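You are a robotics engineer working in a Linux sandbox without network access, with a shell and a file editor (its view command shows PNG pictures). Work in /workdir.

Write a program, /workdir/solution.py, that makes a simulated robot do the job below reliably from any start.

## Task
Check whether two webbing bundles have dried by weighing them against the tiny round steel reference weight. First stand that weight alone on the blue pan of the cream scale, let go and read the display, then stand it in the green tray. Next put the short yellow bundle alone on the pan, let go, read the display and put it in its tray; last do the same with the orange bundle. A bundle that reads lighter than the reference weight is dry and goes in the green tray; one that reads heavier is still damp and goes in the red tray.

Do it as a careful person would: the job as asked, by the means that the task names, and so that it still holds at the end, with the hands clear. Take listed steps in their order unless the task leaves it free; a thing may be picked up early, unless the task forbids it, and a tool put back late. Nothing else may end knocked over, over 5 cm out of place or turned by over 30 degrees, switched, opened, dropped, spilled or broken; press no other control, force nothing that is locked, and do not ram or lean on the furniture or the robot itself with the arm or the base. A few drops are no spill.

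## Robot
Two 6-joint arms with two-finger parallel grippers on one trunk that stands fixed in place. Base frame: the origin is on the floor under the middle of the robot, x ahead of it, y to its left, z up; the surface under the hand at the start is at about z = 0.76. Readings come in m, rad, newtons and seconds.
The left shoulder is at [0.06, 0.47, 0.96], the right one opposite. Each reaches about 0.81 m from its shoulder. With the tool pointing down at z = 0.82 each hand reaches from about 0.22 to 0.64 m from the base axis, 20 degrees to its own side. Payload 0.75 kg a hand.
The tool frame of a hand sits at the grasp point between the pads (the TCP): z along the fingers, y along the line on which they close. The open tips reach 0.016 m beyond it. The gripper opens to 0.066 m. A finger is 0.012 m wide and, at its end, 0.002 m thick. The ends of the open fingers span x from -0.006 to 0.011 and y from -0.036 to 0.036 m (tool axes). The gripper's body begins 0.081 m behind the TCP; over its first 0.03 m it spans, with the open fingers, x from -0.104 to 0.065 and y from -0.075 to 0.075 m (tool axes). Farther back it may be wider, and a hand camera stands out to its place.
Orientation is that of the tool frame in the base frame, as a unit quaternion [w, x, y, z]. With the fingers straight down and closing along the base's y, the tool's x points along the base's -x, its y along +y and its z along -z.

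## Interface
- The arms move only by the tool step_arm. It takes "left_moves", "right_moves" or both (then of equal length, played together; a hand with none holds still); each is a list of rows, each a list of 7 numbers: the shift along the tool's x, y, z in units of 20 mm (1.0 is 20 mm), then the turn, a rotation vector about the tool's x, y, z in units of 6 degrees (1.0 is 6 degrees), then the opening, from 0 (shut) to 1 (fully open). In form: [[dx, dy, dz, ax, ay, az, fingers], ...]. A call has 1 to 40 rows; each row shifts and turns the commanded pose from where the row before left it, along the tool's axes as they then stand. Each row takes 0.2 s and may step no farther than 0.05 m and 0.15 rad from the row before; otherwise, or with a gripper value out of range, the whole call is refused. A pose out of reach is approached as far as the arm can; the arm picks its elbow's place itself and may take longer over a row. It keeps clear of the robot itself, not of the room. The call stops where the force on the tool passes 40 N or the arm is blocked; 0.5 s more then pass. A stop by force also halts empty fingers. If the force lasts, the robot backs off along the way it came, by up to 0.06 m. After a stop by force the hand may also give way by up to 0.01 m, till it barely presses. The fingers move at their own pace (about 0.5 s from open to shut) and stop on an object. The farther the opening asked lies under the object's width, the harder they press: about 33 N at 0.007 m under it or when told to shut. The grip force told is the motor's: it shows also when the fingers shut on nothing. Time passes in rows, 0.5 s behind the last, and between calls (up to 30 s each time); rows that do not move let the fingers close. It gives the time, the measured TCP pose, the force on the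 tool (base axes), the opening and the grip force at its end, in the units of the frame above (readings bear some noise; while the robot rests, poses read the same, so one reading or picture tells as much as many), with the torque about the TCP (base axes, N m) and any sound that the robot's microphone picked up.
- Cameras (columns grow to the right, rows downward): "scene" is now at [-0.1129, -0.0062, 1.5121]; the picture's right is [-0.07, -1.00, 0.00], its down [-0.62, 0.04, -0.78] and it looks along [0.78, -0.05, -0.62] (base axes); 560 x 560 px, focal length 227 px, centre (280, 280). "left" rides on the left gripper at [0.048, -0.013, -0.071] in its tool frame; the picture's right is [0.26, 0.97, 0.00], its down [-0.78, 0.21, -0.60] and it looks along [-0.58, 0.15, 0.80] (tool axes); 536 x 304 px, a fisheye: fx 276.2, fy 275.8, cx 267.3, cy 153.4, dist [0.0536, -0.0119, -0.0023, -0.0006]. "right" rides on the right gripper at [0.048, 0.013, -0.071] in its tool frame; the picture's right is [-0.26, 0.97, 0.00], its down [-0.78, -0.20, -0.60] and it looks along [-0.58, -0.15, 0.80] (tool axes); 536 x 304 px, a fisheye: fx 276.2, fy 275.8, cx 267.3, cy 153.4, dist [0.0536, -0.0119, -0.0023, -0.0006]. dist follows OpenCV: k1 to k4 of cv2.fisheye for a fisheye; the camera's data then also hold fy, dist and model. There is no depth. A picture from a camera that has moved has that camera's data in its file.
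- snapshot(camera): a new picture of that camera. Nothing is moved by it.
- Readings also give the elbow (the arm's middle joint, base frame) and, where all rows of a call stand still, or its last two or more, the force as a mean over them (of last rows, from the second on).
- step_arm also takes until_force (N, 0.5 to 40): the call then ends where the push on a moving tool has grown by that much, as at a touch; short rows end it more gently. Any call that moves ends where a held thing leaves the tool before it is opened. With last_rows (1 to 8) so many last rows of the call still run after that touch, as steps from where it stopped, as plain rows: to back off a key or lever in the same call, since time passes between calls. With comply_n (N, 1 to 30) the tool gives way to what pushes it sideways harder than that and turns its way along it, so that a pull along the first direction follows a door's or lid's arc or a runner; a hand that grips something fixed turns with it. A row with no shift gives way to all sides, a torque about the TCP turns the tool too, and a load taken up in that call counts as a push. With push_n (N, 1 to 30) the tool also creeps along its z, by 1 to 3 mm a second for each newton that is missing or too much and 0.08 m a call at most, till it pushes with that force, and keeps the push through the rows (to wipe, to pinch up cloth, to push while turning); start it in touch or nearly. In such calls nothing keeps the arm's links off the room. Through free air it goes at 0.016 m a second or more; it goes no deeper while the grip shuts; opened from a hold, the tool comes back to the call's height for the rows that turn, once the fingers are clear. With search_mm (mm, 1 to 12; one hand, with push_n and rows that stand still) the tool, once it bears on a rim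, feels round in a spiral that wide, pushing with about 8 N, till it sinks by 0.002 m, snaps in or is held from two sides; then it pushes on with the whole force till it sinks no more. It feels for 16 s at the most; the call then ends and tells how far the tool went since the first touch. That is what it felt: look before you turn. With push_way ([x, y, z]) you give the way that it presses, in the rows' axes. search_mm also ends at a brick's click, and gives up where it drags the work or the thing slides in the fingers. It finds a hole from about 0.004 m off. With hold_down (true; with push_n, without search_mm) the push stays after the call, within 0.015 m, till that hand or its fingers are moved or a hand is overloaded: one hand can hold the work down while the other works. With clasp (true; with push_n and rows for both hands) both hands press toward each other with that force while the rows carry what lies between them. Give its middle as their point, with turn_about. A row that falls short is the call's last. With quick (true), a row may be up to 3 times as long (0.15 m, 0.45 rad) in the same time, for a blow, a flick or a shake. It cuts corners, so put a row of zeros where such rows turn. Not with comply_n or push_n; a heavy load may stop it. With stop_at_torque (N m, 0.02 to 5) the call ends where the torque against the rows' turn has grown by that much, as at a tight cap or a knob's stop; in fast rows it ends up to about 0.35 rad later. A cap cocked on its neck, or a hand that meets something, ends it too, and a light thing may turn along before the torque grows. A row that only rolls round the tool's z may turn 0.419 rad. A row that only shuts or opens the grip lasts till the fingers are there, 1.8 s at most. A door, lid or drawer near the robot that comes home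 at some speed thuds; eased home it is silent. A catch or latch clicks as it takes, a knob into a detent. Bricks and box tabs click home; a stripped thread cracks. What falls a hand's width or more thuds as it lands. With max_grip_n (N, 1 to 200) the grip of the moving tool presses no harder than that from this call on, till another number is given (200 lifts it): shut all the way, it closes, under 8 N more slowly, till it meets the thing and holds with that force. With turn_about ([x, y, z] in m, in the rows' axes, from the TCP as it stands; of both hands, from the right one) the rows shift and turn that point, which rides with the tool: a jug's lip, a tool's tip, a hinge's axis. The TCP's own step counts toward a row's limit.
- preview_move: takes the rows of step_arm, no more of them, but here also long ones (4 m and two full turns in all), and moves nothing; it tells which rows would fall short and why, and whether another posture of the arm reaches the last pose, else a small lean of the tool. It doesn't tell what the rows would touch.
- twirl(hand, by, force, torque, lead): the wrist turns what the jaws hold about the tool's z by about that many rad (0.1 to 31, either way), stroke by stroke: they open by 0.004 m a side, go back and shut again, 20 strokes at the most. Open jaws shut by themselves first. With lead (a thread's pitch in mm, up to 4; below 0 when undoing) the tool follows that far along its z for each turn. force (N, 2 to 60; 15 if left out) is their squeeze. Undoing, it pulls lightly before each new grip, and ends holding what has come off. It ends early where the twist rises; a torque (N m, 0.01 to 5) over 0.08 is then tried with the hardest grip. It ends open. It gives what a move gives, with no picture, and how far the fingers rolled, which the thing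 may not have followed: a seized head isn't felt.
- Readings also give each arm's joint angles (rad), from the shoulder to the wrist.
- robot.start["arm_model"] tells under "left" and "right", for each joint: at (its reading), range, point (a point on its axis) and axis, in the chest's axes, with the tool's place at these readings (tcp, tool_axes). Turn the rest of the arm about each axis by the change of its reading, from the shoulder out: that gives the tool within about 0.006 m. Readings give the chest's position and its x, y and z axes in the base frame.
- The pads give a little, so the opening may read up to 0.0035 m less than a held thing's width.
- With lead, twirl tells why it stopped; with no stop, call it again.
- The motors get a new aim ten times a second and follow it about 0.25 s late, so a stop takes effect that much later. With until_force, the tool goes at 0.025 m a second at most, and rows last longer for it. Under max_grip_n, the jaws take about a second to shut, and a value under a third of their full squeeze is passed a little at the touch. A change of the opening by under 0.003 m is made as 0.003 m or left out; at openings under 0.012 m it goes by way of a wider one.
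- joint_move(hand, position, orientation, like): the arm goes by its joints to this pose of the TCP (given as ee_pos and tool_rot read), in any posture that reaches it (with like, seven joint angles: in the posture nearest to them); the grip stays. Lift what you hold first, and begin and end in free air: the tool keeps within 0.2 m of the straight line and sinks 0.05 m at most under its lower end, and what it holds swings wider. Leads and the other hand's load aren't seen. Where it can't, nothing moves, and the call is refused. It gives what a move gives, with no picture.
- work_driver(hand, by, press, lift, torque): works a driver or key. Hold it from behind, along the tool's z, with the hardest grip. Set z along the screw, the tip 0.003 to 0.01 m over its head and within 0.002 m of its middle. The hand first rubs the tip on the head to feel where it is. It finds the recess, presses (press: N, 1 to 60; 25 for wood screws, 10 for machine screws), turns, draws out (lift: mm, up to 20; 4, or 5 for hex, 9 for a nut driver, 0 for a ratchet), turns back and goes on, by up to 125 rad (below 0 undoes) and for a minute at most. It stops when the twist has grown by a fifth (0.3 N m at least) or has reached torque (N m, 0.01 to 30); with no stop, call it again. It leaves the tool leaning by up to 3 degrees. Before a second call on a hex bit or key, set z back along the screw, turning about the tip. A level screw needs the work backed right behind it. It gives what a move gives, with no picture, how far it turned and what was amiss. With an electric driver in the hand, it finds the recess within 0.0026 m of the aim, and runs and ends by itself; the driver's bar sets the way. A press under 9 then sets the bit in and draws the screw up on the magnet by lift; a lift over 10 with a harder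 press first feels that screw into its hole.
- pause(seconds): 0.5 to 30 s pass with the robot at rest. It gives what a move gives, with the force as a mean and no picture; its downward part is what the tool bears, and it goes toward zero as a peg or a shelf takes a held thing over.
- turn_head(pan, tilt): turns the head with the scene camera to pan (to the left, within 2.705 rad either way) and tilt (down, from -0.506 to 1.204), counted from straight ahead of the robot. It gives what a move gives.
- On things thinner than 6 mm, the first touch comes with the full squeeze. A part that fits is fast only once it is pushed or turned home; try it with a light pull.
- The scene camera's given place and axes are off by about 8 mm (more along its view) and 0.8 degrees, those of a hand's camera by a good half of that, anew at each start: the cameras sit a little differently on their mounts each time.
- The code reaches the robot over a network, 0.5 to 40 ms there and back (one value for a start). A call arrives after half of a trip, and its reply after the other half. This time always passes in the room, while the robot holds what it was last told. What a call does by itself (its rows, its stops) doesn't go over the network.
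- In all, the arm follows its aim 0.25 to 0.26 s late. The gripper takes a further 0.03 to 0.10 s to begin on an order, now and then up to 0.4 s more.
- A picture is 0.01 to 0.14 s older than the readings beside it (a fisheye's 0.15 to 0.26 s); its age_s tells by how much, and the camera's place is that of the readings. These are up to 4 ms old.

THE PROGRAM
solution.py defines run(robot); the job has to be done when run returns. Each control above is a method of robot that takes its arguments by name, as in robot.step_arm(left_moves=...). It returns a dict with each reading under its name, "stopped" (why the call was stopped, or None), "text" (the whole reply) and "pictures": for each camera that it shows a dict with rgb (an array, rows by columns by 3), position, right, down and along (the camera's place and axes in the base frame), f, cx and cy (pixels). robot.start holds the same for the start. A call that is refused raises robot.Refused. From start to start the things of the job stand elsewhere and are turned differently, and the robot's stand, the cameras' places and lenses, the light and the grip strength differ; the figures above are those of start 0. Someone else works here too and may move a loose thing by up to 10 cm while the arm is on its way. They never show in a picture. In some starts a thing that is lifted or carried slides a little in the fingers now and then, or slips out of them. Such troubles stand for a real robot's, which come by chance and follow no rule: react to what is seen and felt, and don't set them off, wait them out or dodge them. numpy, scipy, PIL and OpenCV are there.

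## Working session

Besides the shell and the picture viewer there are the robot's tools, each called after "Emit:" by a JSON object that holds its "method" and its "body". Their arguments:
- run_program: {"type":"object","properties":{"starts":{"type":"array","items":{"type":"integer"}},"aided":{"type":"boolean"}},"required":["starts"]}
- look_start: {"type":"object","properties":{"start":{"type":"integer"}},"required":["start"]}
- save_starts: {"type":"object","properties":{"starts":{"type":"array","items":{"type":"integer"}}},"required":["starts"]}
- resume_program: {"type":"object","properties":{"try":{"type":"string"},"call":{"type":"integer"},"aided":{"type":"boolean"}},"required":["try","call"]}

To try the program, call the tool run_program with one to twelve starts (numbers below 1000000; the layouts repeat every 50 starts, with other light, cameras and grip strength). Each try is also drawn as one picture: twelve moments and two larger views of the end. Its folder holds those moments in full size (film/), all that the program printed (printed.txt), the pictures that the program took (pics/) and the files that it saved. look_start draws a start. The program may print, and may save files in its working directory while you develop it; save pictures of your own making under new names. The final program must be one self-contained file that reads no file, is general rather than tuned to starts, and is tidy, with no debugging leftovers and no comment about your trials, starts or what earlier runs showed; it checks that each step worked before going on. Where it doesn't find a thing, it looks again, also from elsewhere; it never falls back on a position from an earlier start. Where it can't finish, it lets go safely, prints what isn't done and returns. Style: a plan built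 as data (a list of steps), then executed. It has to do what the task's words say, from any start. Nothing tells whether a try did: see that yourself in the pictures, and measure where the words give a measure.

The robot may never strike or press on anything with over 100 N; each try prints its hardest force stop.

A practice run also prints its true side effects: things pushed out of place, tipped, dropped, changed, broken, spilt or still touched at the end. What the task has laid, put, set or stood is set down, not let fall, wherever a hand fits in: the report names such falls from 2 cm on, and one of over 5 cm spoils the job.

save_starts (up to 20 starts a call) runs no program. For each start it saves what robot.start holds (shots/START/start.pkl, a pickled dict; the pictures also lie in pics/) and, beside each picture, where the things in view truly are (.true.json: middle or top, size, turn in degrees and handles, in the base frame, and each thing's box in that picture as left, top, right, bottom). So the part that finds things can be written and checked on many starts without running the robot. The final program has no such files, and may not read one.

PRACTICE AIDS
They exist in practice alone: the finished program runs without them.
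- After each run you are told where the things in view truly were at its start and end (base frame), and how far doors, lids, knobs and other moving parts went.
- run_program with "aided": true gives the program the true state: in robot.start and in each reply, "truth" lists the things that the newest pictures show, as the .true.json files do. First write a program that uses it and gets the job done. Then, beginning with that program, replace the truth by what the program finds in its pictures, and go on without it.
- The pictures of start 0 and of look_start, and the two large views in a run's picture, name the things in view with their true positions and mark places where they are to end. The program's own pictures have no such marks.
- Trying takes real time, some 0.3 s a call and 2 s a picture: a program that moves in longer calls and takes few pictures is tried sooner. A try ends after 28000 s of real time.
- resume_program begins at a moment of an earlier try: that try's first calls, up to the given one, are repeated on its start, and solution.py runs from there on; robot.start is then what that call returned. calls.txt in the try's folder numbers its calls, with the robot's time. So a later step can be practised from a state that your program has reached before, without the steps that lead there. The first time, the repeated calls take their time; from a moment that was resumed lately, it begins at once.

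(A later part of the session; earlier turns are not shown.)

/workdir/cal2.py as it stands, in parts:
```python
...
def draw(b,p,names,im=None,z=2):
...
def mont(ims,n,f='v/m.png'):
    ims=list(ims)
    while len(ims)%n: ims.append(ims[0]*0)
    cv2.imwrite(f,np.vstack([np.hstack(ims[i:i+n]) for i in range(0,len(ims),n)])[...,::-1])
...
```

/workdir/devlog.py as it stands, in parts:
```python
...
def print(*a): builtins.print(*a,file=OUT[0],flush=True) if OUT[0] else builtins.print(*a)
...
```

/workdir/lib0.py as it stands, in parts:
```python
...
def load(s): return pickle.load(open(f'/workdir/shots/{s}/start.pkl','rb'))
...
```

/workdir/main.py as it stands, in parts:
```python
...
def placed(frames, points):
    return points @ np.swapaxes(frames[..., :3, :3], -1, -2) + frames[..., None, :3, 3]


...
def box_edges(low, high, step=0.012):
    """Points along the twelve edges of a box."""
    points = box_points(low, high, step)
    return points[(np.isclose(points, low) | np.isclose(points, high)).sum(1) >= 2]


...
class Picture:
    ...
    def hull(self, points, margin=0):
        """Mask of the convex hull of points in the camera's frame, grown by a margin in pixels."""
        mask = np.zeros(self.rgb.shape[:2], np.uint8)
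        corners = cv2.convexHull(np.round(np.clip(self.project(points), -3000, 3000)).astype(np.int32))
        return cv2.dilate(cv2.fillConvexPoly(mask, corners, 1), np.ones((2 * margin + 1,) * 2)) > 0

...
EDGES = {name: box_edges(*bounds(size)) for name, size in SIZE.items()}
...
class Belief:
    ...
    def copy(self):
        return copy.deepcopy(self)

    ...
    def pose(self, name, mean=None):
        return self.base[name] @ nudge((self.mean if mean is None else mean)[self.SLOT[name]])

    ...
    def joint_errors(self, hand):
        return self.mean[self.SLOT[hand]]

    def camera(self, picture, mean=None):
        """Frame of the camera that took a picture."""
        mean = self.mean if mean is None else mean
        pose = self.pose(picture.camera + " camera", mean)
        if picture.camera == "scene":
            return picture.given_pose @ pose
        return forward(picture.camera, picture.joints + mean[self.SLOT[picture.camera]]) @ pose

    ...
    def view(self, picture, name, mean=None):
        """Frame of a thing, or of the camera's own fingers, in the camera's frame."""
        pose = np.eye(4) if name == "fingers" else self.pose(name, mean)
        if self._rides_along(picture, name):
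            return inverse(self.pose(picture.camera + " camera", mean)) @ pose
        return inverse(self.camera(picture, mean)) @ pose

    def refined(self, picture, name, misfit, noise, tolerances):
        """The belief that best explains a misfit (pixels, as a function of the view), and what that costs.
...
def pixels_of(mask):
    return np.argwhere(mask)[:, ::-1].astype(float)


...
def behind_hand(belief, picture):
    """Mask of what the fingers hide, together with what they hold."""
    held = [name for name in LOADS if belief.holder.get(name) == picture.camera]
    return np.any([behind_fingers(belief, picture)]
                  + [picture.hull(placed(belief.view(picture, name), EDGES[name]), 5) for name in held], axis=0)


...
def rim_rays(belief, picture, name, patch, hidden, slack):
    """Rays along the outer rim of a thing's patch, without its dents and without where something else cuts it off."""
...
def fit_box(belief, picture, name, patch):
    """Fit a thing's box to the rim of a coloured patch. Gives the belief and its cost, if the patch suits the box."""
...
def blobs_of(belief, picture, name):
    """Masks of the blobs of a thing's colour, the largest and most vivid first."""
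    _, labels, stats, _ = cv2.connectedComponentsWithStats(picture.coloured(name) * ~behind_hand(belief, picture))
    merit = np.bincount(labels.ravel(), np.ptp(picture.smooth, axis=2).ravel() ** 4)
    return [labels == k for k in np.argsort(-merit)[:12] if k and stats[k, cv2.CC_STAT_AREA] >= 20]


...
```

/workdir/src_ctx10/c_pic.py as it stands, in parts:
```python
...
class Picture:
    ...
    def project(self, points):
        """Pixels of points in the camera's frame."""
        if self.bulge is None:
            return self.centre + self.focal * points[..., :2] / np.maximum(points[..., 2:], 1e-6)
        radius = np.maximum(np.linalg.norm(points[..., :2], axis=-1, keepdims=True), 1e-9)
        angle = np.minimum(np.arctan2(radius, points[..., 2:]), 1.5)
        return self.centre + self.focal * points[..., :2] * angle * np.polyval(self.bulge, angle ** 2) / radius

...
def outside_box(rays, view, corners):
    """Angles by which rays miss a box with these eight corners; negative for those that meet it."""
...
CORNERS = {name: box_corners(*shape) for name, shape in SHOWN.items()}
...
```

```bash
cd /workdir; sed -n 1,200p src/e_see.py
```

```text
# ------------------------------------------------------------------ finding things in pictures
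# Each see_... function returns an improved belief, or None if the picture does not show the thing.

# A fit that costs more than this does not agree with what was believed.
SURPRISE = 25


def pixels_of(mask):
    return np.argwhere(mask)[:, ::-1].astype(float)


def behind_fingers(belief, picture):
    """Mask of what a hand camera's own fingers hide."""
    if picture.camera == "scene":
        return np.zeros(picture.rgb.shape[:2], bool)
    view = belief.view(picture, "fingers")
    left, right = (picture.hull(placed(view, finger_points(picture.opening, side)), 5) for side in (1, -1))
    return left | right


def behind_hand(belief, picture):
    """Mask of what the fingers hide, together with what they hold."""
    held = [name for name in LOADS if belief.holder.get(name) == picture.camera]
    return np.any([behind_fingers(belief, picture)]
                  + [picture.hull(placed(belief.view(picture, name), EDGES[name]), 5) for name in held], axis=0)


def see_outline(belief, picture, name, outline, first_view, noise):
    """Fit edges, starting from a view that a search has found. Gives the belief, its cost and the share that fits."""
    result, view = belief, first_view
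    for reach in (4, 2.5, 2):
        misfit = outline.misfit(picture, view, reach)
        result, cost = belief.refined(picture, name, misfit, noise, (30, 4, 1.5, 0.8))
        view = result.view(picture, name)
    return result, cost, np.sum(np.abs(misfit(view)) < 1.2) / len(outline.points)


def see_fingers(belief, picture):
    """Learn how a hand camera sits from the outline of its open fingers."""
    offsets = grid(span(0.013, 0.0007), span(0.013, 0.0007), span(0.014, 0.002))
    found, _ = FINGERS.search(picture, shift(*offsets.T) @ belief.view(picture, "fingers"))
    result, _, share = see_outline(belief, picture, "fingers", FINGERS, found, 0.5)
    return result if share > 0.75 else None


def find_scale(belief, picture):
    """Search the scene picture for the pan, panel and display of the scale."""
    x, y, yaw = grid(np.arange(0.42, 0.66, 0.007), span(0.3, 0.007), span(0.24, 0.04)).T
    camera = belief.camera(picture)
    found, _ = SCALE_TOP.search(picture, inverse(camera) @ shift(x, y, TABLE_Z) @ turn("z", yaw))
    result, _, share = see_outline(belief.supposing("scale", camera @ found), picture, "scale", SCALE_TOP, found, 0.7)
    return result if share > 0.55 else None


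def see_display(belief, picture):
    x, y, z, yaw = grid(span(0.04, 0.002), span(0.04, 0.002), span(0.012, 0.006), span(0.12, 0.03)).T
    middle = shift(*DISPLAY.mean(0))
    steps = middle @ shift(x, y, z) @ turn("z", yaw) @ inverse(middle)
    found, _ = SCALE_FRONT.search(picture, belief.view(picture, "scale") @ steps)
    result, _, share = see_outline(belief, picture, "scale", SCALE_FRONT, found, 1.5)
    return result if share > 0.6 else None


def display_ink(belief, picture, across, down):
    """Darkness of the display, from 0 to 1, on a grid given in shares of its width and height."""
    points = (DISPLAY[0] + across[:, None] * (DISPLAY[1] - DISPLAY[0])
              + down[:, None, None] * (DISPLAY[3] - DISPLAY[0]))
    grey = picture.sample(picture.smooth, picture.project(placed(belief.view(picture, "scale"), points))).mean(2)
    return (grey.max() - grey) / max(np.ptp(grey), 1.0)


def read_display(belief, picture):
    """The grams on the display, or None if they cannot be read with confidence."""
    across, down = np.linspace(0.07, 0.93, 200), np.linspace(0.13, 0.675, 11)
    inked = across[display_ink(belief, picture, across, down).max(0) > 0.55]
    count = round((np.ptp(inked) + 0.024 - UNIT_WIDTH) / DIGIT_PITCH) if len(inked) else 0
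    left, digits = (1 - UNIT_WIDTH - count * DIGIT_PITCH) / 2, ""
    for k in range(count):
        cell = left + DIGIT_PITCH * (k + np.linspace(0.05, 0.95, 10))
        inks = np.array([display_ink(belief, picture, cell + du, down + dv).ravel()
                         for du, dv in grid(span(0.018, 0.006), span(0.05, 0.025))])
        likeness = (unit(inks - inks.mean(1, keepdims=True)) @ DIGITS.T).max(0)
        runner_up, best = np.argsort(likeness)[-2:]
        if likeness[best] < 0.75 or likeness[best] - likeness[runner_up] < 0.02:
            return None
        digits += str(best)
    return int(digits) if digits else None


def digit_shapes():
    rows = [[[".+#".index(mark) for mark in cell] for cell in line.split()] for line in DIGIT_ART.strip().splitlines()]
    shapes = np.array([cv2.GaussianBlur(shape, (0, 0), 0.6).ravel() for shape in np.float64(rows).swapaxes(0, 1)])
    return unit(shapes - shapes.mean(1, keepdims=True))


DIGITS = digit_shapes()


def rim_rays(belief, picture, name, patch, hidden, slack):
    """Rays along the outer rim of a thing's patch, without its dents and without where something else cuts it off."""
    rim = np.vstack(cv2.findContours(patch.astype(np.uint8), cv2.RETR_EXTERNAL, cv2.CHAIN_APPROX_NONE)[0])[:, 0]
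    rays = picture.rays(rim)
    facing = rays @ Rotation.align_vectors([rays.mean(0)], [[0, 0, 1]])[0].as_matrix()
    flat = (picture.focal[0] * facing[:, :2] / np.maximum(facing[:, 2:], 0.2)).astype(np.float32)
    hull = cv2.convexHull(flat)
    outer = np.array([cv2.pointPolygonTest(hull, point, True) for point in flat.tolist()]) < slack
    free = cv2.dilate(hidden.astype(np.uint8), np.ones((5, 5)))[rim[:, 1], rim[:, 0]] == 0
    tops = belief.on_level(picture, rim, placed(belief.pose(name), CORNERS[name])[:, 2].max())
    free &= belief.leeway(belief.camera(picture), tops, (name, "clutter"), 0.035) > 0.012
    rays = rays[outer & free & picture.shows(rim)]
    return rays[::len(rays) // 200 + 1]


def fit_box(belief, picture, name, patch):
    """Fit a thing's box to the rim of a coloured patch. Gives the belief and its cost, if the patch suits the box."""
    focal, corners, hidden = picture.focal[0], CORNERS[name], behind_hand(belief, picture)
    noise = np.hypot(0.6, 0.001 * focal / np.linalg.norm(belief.view(picture, name)[:3, 3]))
    rays = rim_rays(belief, picture, name, patch, hidden, 2 * noise)
    if len(rays) < 25:
        return None, np.inf

    def misfit(view):
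        return outside_box(rays, view, corners) * focal + 0.3

    result, cost = belief.refined(picture, name, misfit, noise, noise * np.array([30, 12, 6, 3, 2, 1.2, 1, 1]))
    view = result.view(picture, name)
    box = picture.hull(placed(view, box_edges(corners.min(0), corners.max(0)))) & ~hidden
    stray = np.mean(outside_box(picture.rays(pixels_of(patch)[::3]), view, corners) * focal > 2.5 * noise)
    fitting = np.mean(np.abs(misfit(view)) < 2 * noise)
    suits = stray < 0.05 and fitting > 0.5 and np.sum(patch & box) > 0.4 * box.sum()
    return (result, cost) if suits else (None, np.inf)


def blobs_of(belief, picture, name):
    """Masks of the blobs of a thing's colour, the largest and most vivid first."""
    _, labels, stats, _ = cv2.connectedComponentsWithStats(picture.coloured(name) * ~behind_hand(belief, picture))
    merit = np.bincount(labels.ravel(), np.ptp(picture.smooth, axis=2).ravel() ** 4)
    return [labels == k for k in np.argsort(-merit)[:12] if k and stats[k, cv2.CC_STAT_AREA] >= 20]


def patches(belief, picture, name):
    """Blobs of a thing's colour that lie over the bench, each joined with those close by that are about as vivid."""
    vividness = np.ptp(picture.smooth, axis=2)
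    blobs = [blob for blob in blobs_of(belief, picture, name) if picture.camera != "scene"
             or in_workspace(belief.on_level(picture, pixels_of(blob), TABLE_Z + 0.04).mean(0))]
    while blobs:
        seed = blobs[0]
        close = cv2.distanceTransform(np.uint8(~seed), cv2.DIST_L2, 3) < np.sqrt(seed.sum()) + 3
        yield np.any([blob for blob in blobs if close[blob].any() and blob.sum() > 0.05 * seed.sum()
                      and vividness[blob].mean() > 0.5 * vividness[seed].mean()], axis=0)
        blobs = [blob for blob in blobs if not close[blob].any()]


def rectangle_round(belief, picture, patch, height):
    """Frame of the rectangle round a patch, taken to lie at this height, with x along its longer side."""
    covered = belief.on_level(picture, pixels_of(patch), height)
    middle, (one, other), angle = cv2.minAreaRect(covered[:, :2].astype(np.float32))
    return shift(*middle, height) @ turn("z", np.radians(angle + 90 * (one < other)))


def guesses(belief, picture, name):
    """Patches that may be a tray or a flat bundle, each with the rough poses that it suggests."""
    rise = SIZE[name][2] / 2
    for patch in islice(patches(belief, picture, name), 4):
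        centre = pixels_of(patch).mean(0, keepdims=True)
        for level in [TABLE_Z] if name in TRAYS else belief.resting_at(picture, name, centre, rise)[0][:, 2]:
            pose = rectangle_round(belief, picture, patch, level + rise)
            for yaw in (0, np.pi / 2):
                yield patch, belief.supposing(name, pose @ turn("z", yaw))


def see_box(belief, picture, name, search=True):
    """Find a tray or bundle by its colour: where it is believed to be or, with a search, elsewhere."""
    best, least_cost = None, np.inf
    if belief.knows(name):
        near = picture.hull(placed(belief.view(picture, name), EDGES[name]), 12)
        blobs = [blob for blob in blobs_of(belief, picture, name) if near[blob].mean() > 0.6]
        best, least_cost = fit_box(belief, picture, name, np.any(blobs, axis=0)) if blobs else (None, np.inf)
        if least_cost < SURPRISE or not search:
            return best if least_cost < SURPRISE else None
        least_cost -= 15
    for patch, guess in guesses(belief, picture, name):
        result, cost = fit_box(guess, picture, name, patch)
        if cost < least_cost:
            best, least_cost = result, cost
    return best


def band_outline(belief, picture, name):
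    """The edges of a bundle's white band that should show: both long ones of its top, and the others."""
    view, on_side = belief.view(picture, name), belief.on_side[name]
    rest, (width, height) = posture(name, on_side), section(name, on_side)
    eye, others = (rest @ inverse(view))[:3, 3], [(1, 5), (3, 7)]
    if abs(eye[1]) > width / 2 + 0.1 * eye[2]:
        others += [(2, 6), (2, 3), (6, 7)] if eye[1] > 0 else [(0, 4), (0, 1), (4, 5)]
    corners = placed(inverse(rest), box_corners(BAND_LENGTH, width, height))
    outline = Outline.of_groups(*(Outline.of_lines(corners[np.array(lines)], 0.002)
                                  for lines in ([(1, 3)], [(5, 7)], others)))
```

View /workdir/v/m.png

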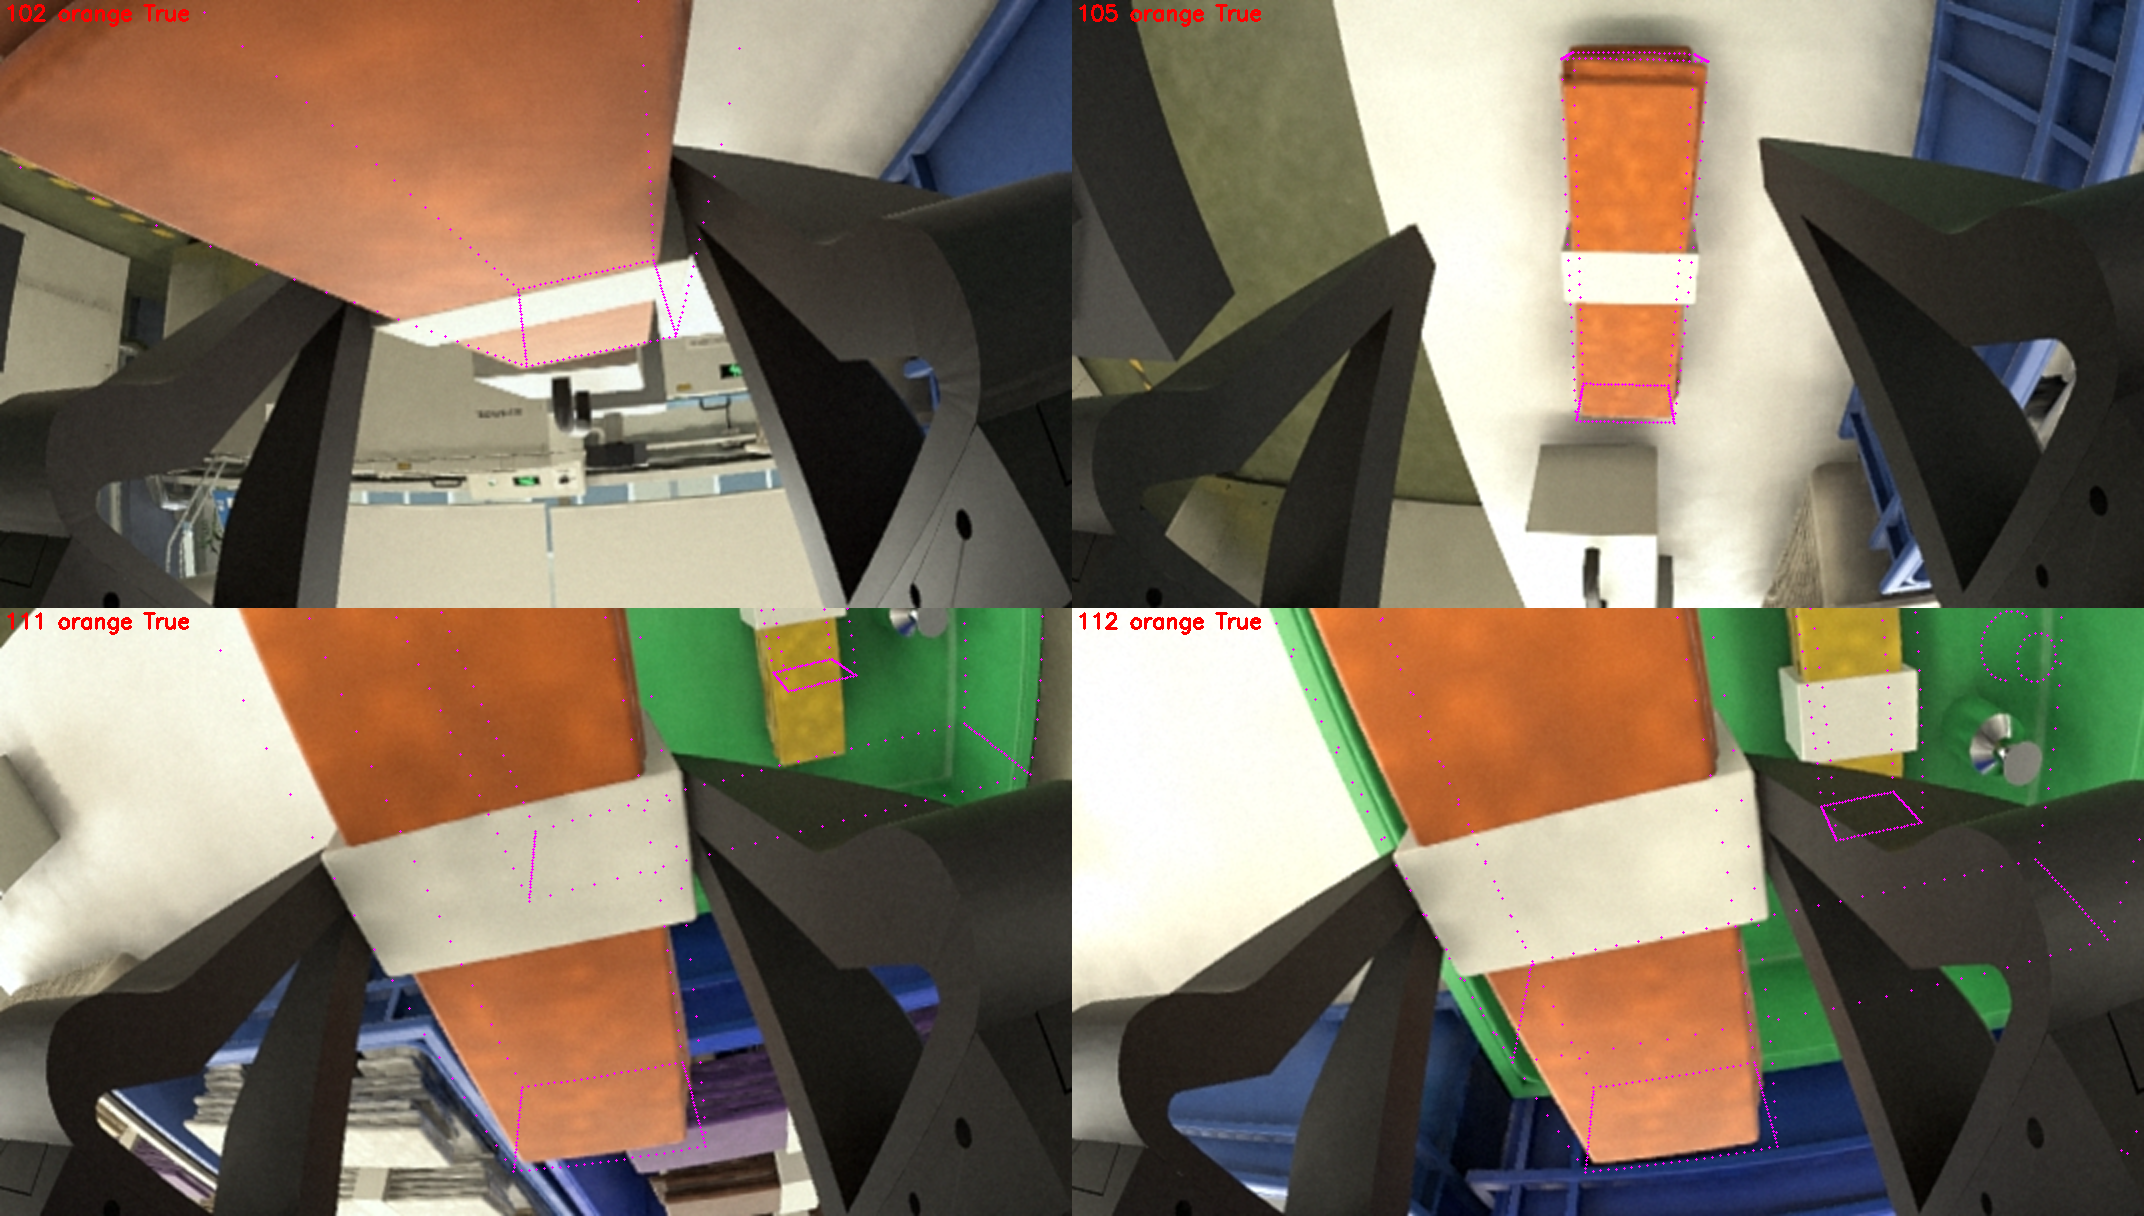

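```bash
cd /workdir; grep -h "setback" runs/02[3-8]*/printed.txt | sort | uniq -c | sort -rn; sed -n 112,170p runs/028_start10/dev.txt | cut -c1-190
```

```text
     12 setback: orange has shifted in the fingers on its way down
     12 setback: no hand can take orange from where it lies
      7 setback: the left arm stopped: stopped in row 4 (left hand): the force on the tool passed its limit at 40 N (the readings are from after the stop); the commanded pose is now the measured one
      4 setback: the right hand met something on its way down
      3 setback: weight is not seen where it was
      3 setback: weight has slipped out of the fingers
      3 setback: the left arm stopped: stopped in row 3 (left hand): the force on the tool passed its limit at 40 N (the readings are from after the stop); the commanded pose is now the measured one
      2 setback: yellow has slipped out of the fingers
      2 setback: yellow has shifted in the fingers on its way down
      2 setback: orange is not seen where it was
      1 setback: yellow is not seen where it was
      1 setback: the left arm stopped: stopped in row 8 (left hand): the force on the tool passed its limit at 40 N (the readings are from after the stop); the commanded pose is now the measured one
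      1 setback: the left arm stopped: stopped in row 7 (left hand): the force on the tool passed its limit at 40 N (the readings are from after the stop); the commanded pose is now the measured one
      1 setback: the left arm stopped: stopped in row 11 (left hand): the force on the tool passed its limit at 40 N (the readings are from after the stop); the commanded pose is now the measured one
 grip yellow right [ 0.55  -0.05   0.894] h-4 t30 r9 op66 gap12 off12 C1.6 ('green', (), False)
 #163 r trav [ 0.455 -0.061  0.97 ] h15 t20 r0 err [-0.9 1.1 -0.4] rot [-0.5 0.1 0.1] F[5.9 7.0 1.6] op66.1
 #164   look42 yellow ok change [0.1 -1.3 10.4] [0.1 1.6 -1.1] true-err [-3.5 3.4 0.6] z0.876 1.9 [('y', 0.016, 0.93, True)] 0.2s
 #166   look43 yellow ok change [1.0 -0.0 0.8] [0.1 -0.1 -0.2] true-err [-3.6 3.5 0.6] z0.876 1.9 [('y', 0.016, 0.91, True)] 0.2s
 grip yellow right [ 0.549 -0.05   0.894] h-4 t30 r9 op66 gap12 off12 C1.6 ('green', (), False)
 #167 r trav [ 0.498 -0.047  0.966] h-4 t30 r9 err [-0.4 -0.8 2.8] rot [-0.1 0.1 0.0] F[-10.4 -13.6 -5.6] op66.1
 #168   look44 yellow ok change [-1.3 0.8 1.1] [-0.2 -0.1 -0.6] true-err [-3.6 3.6 0.6] z0.876 1.7 [('y', 0.016, 0.93, True)] 0.2s
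 #169 r move [ 0.549 -0.05   0.936] h-4 t30 r9 err [-1.5 -0.2 -2.8] rot [0.2 0.7 0.2] F[-9.3 -9.1 0.7] op66.1
 #170   look45 yellow ok change [-2.1 0.8 0.0] [-0.0 0.1 -0.3] true-err [-3.3 3.8 0.6] z0.876 1.7 [('y', 0.016, 0.95, True)] 0.2s
 #171 r move [ 0.549 -0.05   0.921] h-5 t30 r9 err [-0.8 1.6 3.2] rot [-0.4 -0.0 0.0] F[3.9 4.5 5.2] op66.1
 #172   look46 yellow ok change [-0.1 0.1 -0.3] [0.1 -0.0 -0.1] true-err [-3.2 4.0 0.6] z0.876 1.6 [('y', 0.016, 0.94, True)] 0.2s
 #173 r move [ 0.549 -0.05   0.905] h-5 t30 r9 err [0.5 1.0 -0.2] rot [-0.3 -0.1 -0.1] F[3.6 5.8 5.3] op66.1
 #174 r move [ 0.549 -0.05   0.9  ] h-5 t30 r9 err [0.8 0.7 -0.2] rot [-0.1 -0.1 0.1] F[5.0 4.5 6.5] op66.1
 #180 touch err -0.4 F[-5.0 -6.3 -3.5]
 #182 r move [ 0.551 -0.048  0.919] h-4 t31 r9 err [-1.9 -0.5 0.6] rot [-0.0 0.1 0.2] F[13.3 14.0 -2.5] op36.7
 #183   look47 yellow FAIL change [0.0 -0.0 -0.0] [-0.0 0.0 0.0] true-err [-3.0 2.5 13.2] z0.894 2.5 [('y', 0.016, 0.63, False)] 0.3s
 #185 r trav [ 0.416 -0.268  0.954] h100 t30 r9 err [-0.2 -2.0 -1.9] rot [0.4 0.4 -0.5] F[3.8 0.3 5.2] op36.7
 #186   look48 yellow FAIL change [0.0 -0.0 -0.0] [-0.0 0.0 0.0] true-err [3.9 4.6 14.0] z0.923 2.0 [('y', 0.016, 0.26, False)] 0.4s
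 #187 r trav [ 0.416 -0.268  0.884] h100 t30 r9 err [5.4 -0.5 4.1] rot [0.5 0.0 -0.9] F[-2.4 0.4 2.7] op36.7
 #188   look49 yellow FAIL change [0.0 -0.0 -0.0] [-0.0 0.0 0.0] true-err [4.7 3.4 13.7] z0.862 1.8 [('y', 0.016, 0.35, False)] 0.4s
 #189 r move [ 0.416 -0.268  0.809] h100 t30 r9 err [1.2 1.1 -1.6] rot [0.1 -0.2 -0.1] F[3.0 1.1 4.6] op36.5
 #190   look50 yellow FAIL change [0.0 -0.0 -0.0] [-0.0 0.0 0.0] true-err [5.3 2.9 15.0] z0.780 2.1 [('y', 0.016, 0.48, False)] 0.3s
>> setback: yellow has shifted in the fingers on its way down
 #191 r move [ 0.417 -0.267  0.887] h100 t31 r9 err [1.0 0.1 0.5] rot [-0.1 -0.1 -0.7] F[-2.8 -0.1 -9.8] op36.5
 #193   look51 yellow FAIL change [0.0 -0.0 -0.0] [-0.0 0.0 0.0] true-err [4.5 3.4 14.8] z0.862 1.9 [('y', 0.016, 0.28, False)] 0.3s
 #195 r trav [ 0.556 -0.046  0.944] h-5 t31 r9 err [0.4 -0.8 2.0] rot [0.3 0.1 0.4] F[4.2 4.6 6.8] op36.4
 #196   look52 yellow FAIL change [0.0 -0.0 -0.0] [-0.0 0.0 0.0] true-err [0.3 0.7 12.5] z0.921 1.4 [('y', 0.016, 0.33, True)] 0.2s
 #197 r move [ 0.556 -0.046  0.924] h-5 t31 r9 err [0.2 -1.0 0.3] rot [0.2 0.1 0.1] F[4.3 5.3 4.4] op36.4
 #207 touch err 11.2 F[5.1 7.2 -1.9]
 #207 let go [ 0.555 -0.049  0.89 ] h-5 t31 r8 thing [ 0.567 -0.048  0.866] tilt 0.4
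 #209 r move [ 0.555 -0.05   0.925] h-5 t31 r8 err [-0.9 -0.7 1.8] rot [0.1 0.2 -0.0] F[-1.9 -1.8 -9.2] op66.1
 #210   look53 yellow ok change [1.6 -2.5 -12.4] [0.2 -1.2 0.3] true-err [-1.0 -2.3 0.4] z0.876 0.7 [('y', 0.016, 0.93, True)] 0.2s
 grip yellow right [ 0.556 -0.05   0.894] h-5 t30 r9 op66 gap12 off12 C1.7 ('green', (), False)
 #211 r trav [ 0.461 -0.061  0.97 ] h15 t20 r0 err [2.4 -0.4 -1.5] rot [0.1 0.4 0.2] F[-10.2 -11.4 -6.2] op66.1
 #212   look54 yellow ok change [2.8 0.7 -0.9] [0.2 -0.3 -0.2] true-err [-1.0 -2.2 0.4] z0.876 0.7 [('y', 0.016, 0.93, True)] 0.2s
 #214   look55 yellow ok change [0.6 0.2 0.0] [0.2 0.1 0.1] true-err [-1.3 -2.2 0.4] z0.876 0.7 [('y', 0.016, 0.92, True)] 0.2s
 grip yellow right [ 0.555 -0.05   0.894] h-5 t30 r9 op66 gap12 off12 C1.7 ('green', (), False)
 #215 r trav [ 0.505 -0.045  0.966] h-5 t30 r9 err [1.2 -0.6 9.5] rot [-0.8 -0.3 0.4] F[-16.4 -20.5 -5.2] op66.1
 #216   look56 yellow ok change [-1.7 -0.4 0.9] [-0.0 0.3 0.1] true-err [-1.3 -2.2 0.4] z0.876 0.6 [('y', 0.016, 0.93, True)] 0.2s
 #218 r move [ 0.555 -0.05   0.936] h-6 t30 r9 err [0.0 -0.6 -1.1] rot [0.1 0.1 0.1] F[5.4 8.3 5.2] op66.1
 #219   look57 yellow ok change [-2.7 -0.0 -0.6] [-0.1 0.2 -0.0] true-err [-0.7 -1.9 0.4] z0.876 0.8 [('y', 0.016, 0.95, True)] 0.2s
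 #220 r move [ 0.556 -0.05   0.921] h-5 t30 r9 err [-0.3 -0.3 2.4] rot [0.2 -0.1 0.1] F[5.6 5.2 5.1] op66.1
 #221   look58 yellow ok change [0.1 0.6 -1.1] [0.1 -0.2 -0.1] true-err [-0.6 -1.8 0.4] z0.876 0.8 [('y', 0.016, 0.95, True)] 0.2s
 #222 r move [ 0.556 -0.049  0.905] h-5 t30 r9 err [1.6 -0.4 1.9] rot [-0.1 -0.3 0.0] F[3.6 6.0 5.9] op66.1
 #223 r move [ 0.556 -0.049  0.9  ] h-5 t30 r9 err [1.3 -0.4 2.1] rot [-0.1 -0.0 0.2] F[4.7 4.7 6.0] op66.1
 #229 touch err 0.4 F[-0.2 -1.1 -1.1]
 #231 r move [ 0.558 -0.05   0.919] h-5 t30 r9 err [0.4 0.0 -6.5] rot [0.5 0.7 -0.0] F[-2.1 -1.9 -9.3] op39.1
 #232   look59 yellow ok change [-0.5 -0.3 0.5] [1.1 -0.7 0.4] true-err [-0.7 0.7 0.2] z0.900 1.0 [('y', 0.016, 0.95, True)] 0.3s
 #234 r trav [ 0.418 -0.267  0.953] h99 t31 r10 err [2.3 -3.1 -1.0] rot [0.4 0.8 0.1] F[2.5 0.7 5.4] op38.0
 #235   look60 yellow ok change [0.1 -0.8 0.1] [-3.2 -0.0 -0.1] true-err [-0.9 0.2 4.9] z0.938 1.4 [('y', 0.016, 0.86, True)] 0.4s
 #236 r trav [ 0.418 -0.267  0.883] h101 t31 r7 err [-0.1 -1.1 1.1] rot [0.4 0.2 0.1] F[7.6 2.5 1.2] op38.0
 #237   look61 yellow ok change [0.0 -0.2 0.0] [-0.2 0.1 -0.5] true-err [0.9 0.5 0.6] z0.868 0.8 [('y', 0.016, 0.92, True)] 0.4s
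 #238 r move [ 0.417 -0.267  0.808] h101 t31 r7 err [0.5 -1.1 0.2] rot [0.3 0.1 0.4] F[3.5 0.3 4.9] op38.0
 #239   look62 yellow ok change [0.1 0.1 0.1] [-0.1 -0.0 -0.2] true-err [2.1 0.4 0.8] z0.796 1.3 [('y', 0.016, 0.97, True)] 0.3s
 #247 touch err 0.4 F[1.5 1.9 -3.6]
 #247 let go [ 0.418 -0.268  0.788] h101 t31 r7 thing [ 0.412 -0.258  0.764] tilt 0.1
 #249 r move [ 0.418 -0.269  0.823] h101 t31 r7 err [0.5 -1.3 1.3] rot [0.4 0.4 -0.4] F[4.2 1.8 -8.3] op65.9
 #250   look63 yellow ok change [-1.2 1.4 1.1] [-0.0 0.4 -0.5] true-err [0.0 2.7 0.7] z0.776 0.7 [('y', 0.016, 0.93, True)] 0.3s
>> yellow: set down, green
```

```bash
cd /workdir; cat > /tmp/q.py <<'P'
import sys; sys.path.insert(0,'/workdir')
import pickle,glob,devlog,main
from main import *
np.set_printoptions(suppress=True,precision=3,linewidth=200)
L=pickle.load(open('/workdir/runs/028_start10/log.pkl','rb'))
for i in (111,112):
    e=L[i]; b,p=e['b0'],e['p']; name='green'
    print(i,'sd joints',np.sqrt(np.diag(b.covariance)[b.SLOT['right']]),'mean',b.joint_errors('right'),'tray sd',np.sqrt(np.diag(b.covariance)[b.SLOT['green']]))
    near = p.hull(placed(b.view(p, name), EDGES[name]), 12)
    B=blobs_of(b,p,name); print([(int(x.sum()),round(near[x].mean(),2)) for x in B])
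    blobs=[x for x in B if near[x].mean()>.6]
    r,c=fit_box(b,p,name,np.any(blobs,axis=0)); print('cost',c)
    if r: print(r.camera(p)[:3,3]-b.camera(p)[:3,3], r.pose('green')[:3,3]-b.pose('green')[:3,3])
P
python /tmp/q.py
```

```text
111 sd joints [0.03  0.019 0.03  0.03  0.047 0.075] mean [ 0.001  0.049 -0.086  0.103  0.023 -0.054] tray sd [0.003 0.003 0.    0.003 0.003 0.016]
[(7714, np.float64(0.77)), (2417, np.float64(1.0))]
cost 9.013593829302167
[ 0.013 -0.02  -0.003] [-0.     0.001  0.   ]
112 sd joints [0.023 0.019 0.029 0.024 0.036 0.043] mean [-0.049  0.051 -0.086  0.06  -0.006 -0.013] tray sd [0.003 0.003 0.    0.003 0.003 0.016]
[(9014, np.float64(1.0)), (903, np.float64(1.0)), (35, np.float64(1.0))]
cost inf
```

```bash
cd /workdir; cat > /tmp/q.py <<'P'
import sys; sys.path.insert(0,'/workdir')
import pickle,glob,devlog,main
from cal2 import *
np.set_printoptions(suppress=True,precision=3,linewidth=200)
L=pickle.load(open('/workdir/runs/028_start10/log.pkl','rb')); ims=[]
for i in (111,112):
    e=L[i]; belief,picture=e['b0'],e['p']; name='green'
    near = picture.hull(placed(belief.view(picture, name), EDGES[name]), 12)
    B=blobs_of(belief,picture,name); patch=np.any([x for x in B if near[x].mean()>.6],axis=0)
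    focal, corners, hidden = picture.focal[0], CORNERS[name], behind_hand(belief, picture)
    noise = np.hypot(0.6, 0.001 * focal / np.linalg.norm(belief.view(picture, name)[:3, 3]))
    rays = rim_rays(belief, picture, name, patch, hidden, 2 * noise)
    def misfit(view): return outside_box(rays, view, corners) * focal + 0.3
    result, cost = belief.refined(picture, name, misfit, noise, noise * np.array([30, 12, 6, 3, 2, 1.2, 1, 1]))
    view = result.view(picture, name)
    box = picture.hull(placed(view, box_edges(corners.min(0), corners.max(0)))) & ~hidden
    stray = np.mean(outside_box(picture.rays(pixels_of(patch)[::3]), view, corners) * focal > 2.5 * noise)
    print(i,len(rays),cost,stray,np.mean(np.abs(misfit(view)) < 2 * noise),np.sum(patch & box)/box.sum(),result.camera(picture)[:3,3]-belief.camera(picture)[:3,3])
    for bb in (belief,result):
        im=draw(bb,picture,['green'],z=2).copy(); im[cv2.resize(hidden.astype(np.uint8),None,fx=2,fy=2,interpolation=0)>0]//=2
        for u,v in picture.project(rays): cv2.circle(im,(int(2*u),int(2*v)),2,(255,255,0),-1)
        ims.append(im)
mont(ims,2)
P
cd /workdir; python /tmp/q.py; sed -n 170,206p src/c_pic.py
```

```text
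111 86 9.013593829302167 0.0005922416345869114 0.9767441860465116 0.7400322486074465 [ 0.013 -0.02  -0.003]
112 13 78.2704331580976 0.03887884267631103 0.0 0.6393872481369031 [ 0.016 -0.008  0.012]
                 & picture.shows(pixels, reach + 2))
        points, found, normals = self.points[clear], found[clear], normals[clear]
        return lambda view: ((picture.project(placed(view, points)) - found) * normals).sum(1)


def outside_box(rays, view, corners):
    """Angles by which rays miss a box with these eight corners; negative for those that meet it."""
    seen = placed(view, corners)
    planes = unit(np.cross(seen[BOX_EDGES[:, 0]], seen[BOX_EDGES[:, 1]]))
    planes = np.vstack([planes, -planes])
    planes = planes[(planes @ seen.T).max(1) < 1e-9]
    return (rays @ planes.T).max(1) if len(planes) else np.ones(len(rays))


def box_corners(length, width, height, inset=0.0):
    """Corners of a box whose underside may be drawn in all round."""
    return np.array([[x * (length / 2 - inset * (1 - z)), y * (width / 2 - inset * (1 - z)), z * height]
                     for x, y, z in product((-1, 1), (-1, 1), (0, 1))])


BOX_EDGES = np.array([(k, k | bit) for k in range(8) for bit in (1, 2, 4) if not k & bit])
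CORNERS = {name: box_corners(*shape) for name, shape in SHOWN.items()}
EDGES = {name: box_edges(*bounds(size)) for name, size in SIZE.items()}
FINGERS = Outline.of_lines([(a * [1, side, 1], b * [1, side, 1]) for side in (1, -1)
                            for a, b in zip(FINGER_OUTLINE, FINGER_OUTLINE[1:])], 0.0025)
PAN = PAN_MIDDLE + np.array([[1, 1, 0], [1, -1, 0], [-1, -1, 0], [-1, 1, 0]]) * np.r_[PAN_HALF, 0]
SCALE_TOP = Outline.of_polygons([PAN, PANEL, DISPLAY], 0.02)
SCALE_FRONT = Outline.of_polygons([DISPLAY], 0.006)
# The weight for a viewer toward +x. Its polished faces mirror the room as streaks that run along them.
WEIGHT_RIMS = Outline.of_ring(KNOB, np.pi, 20) + Outline.of_ring(RIM, 1.9, 20)
WEIGHT_TOP = WEIGHT_RIMS + Outline.of_ring(FOOT, 1.2, 6) + Outline.of_streaks(RIM, COLLAR, np.linspace(-1.8, 1.8, 16), 1)
WEIGHT_SIDE = Outline.of_groups(
    Outline.of_ring(FOOT, 1.0, 10),
    Outline.of_ring(RIM, 1.2, 10) + Outline.of_ring(KNOB, 1.2, 6),
    Outline.of_streaks(FOOT, RIM, np.linspace(-0.9, 0.9, 10), 3),
    Outline.of_streaks(COLLAR, NECK, np.linspace(-1.4, 1.4, 5), 2) + Outline.of_streaks(NECK, KNOB, [-1.57, 1.57], 3))
WEIGHT_FLANK = Outline.of_streaks(FOOT + [0, 0.002], RIM - [0, 0.002], np.linspace(-1.1, 1.1, 23), 6).points
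```

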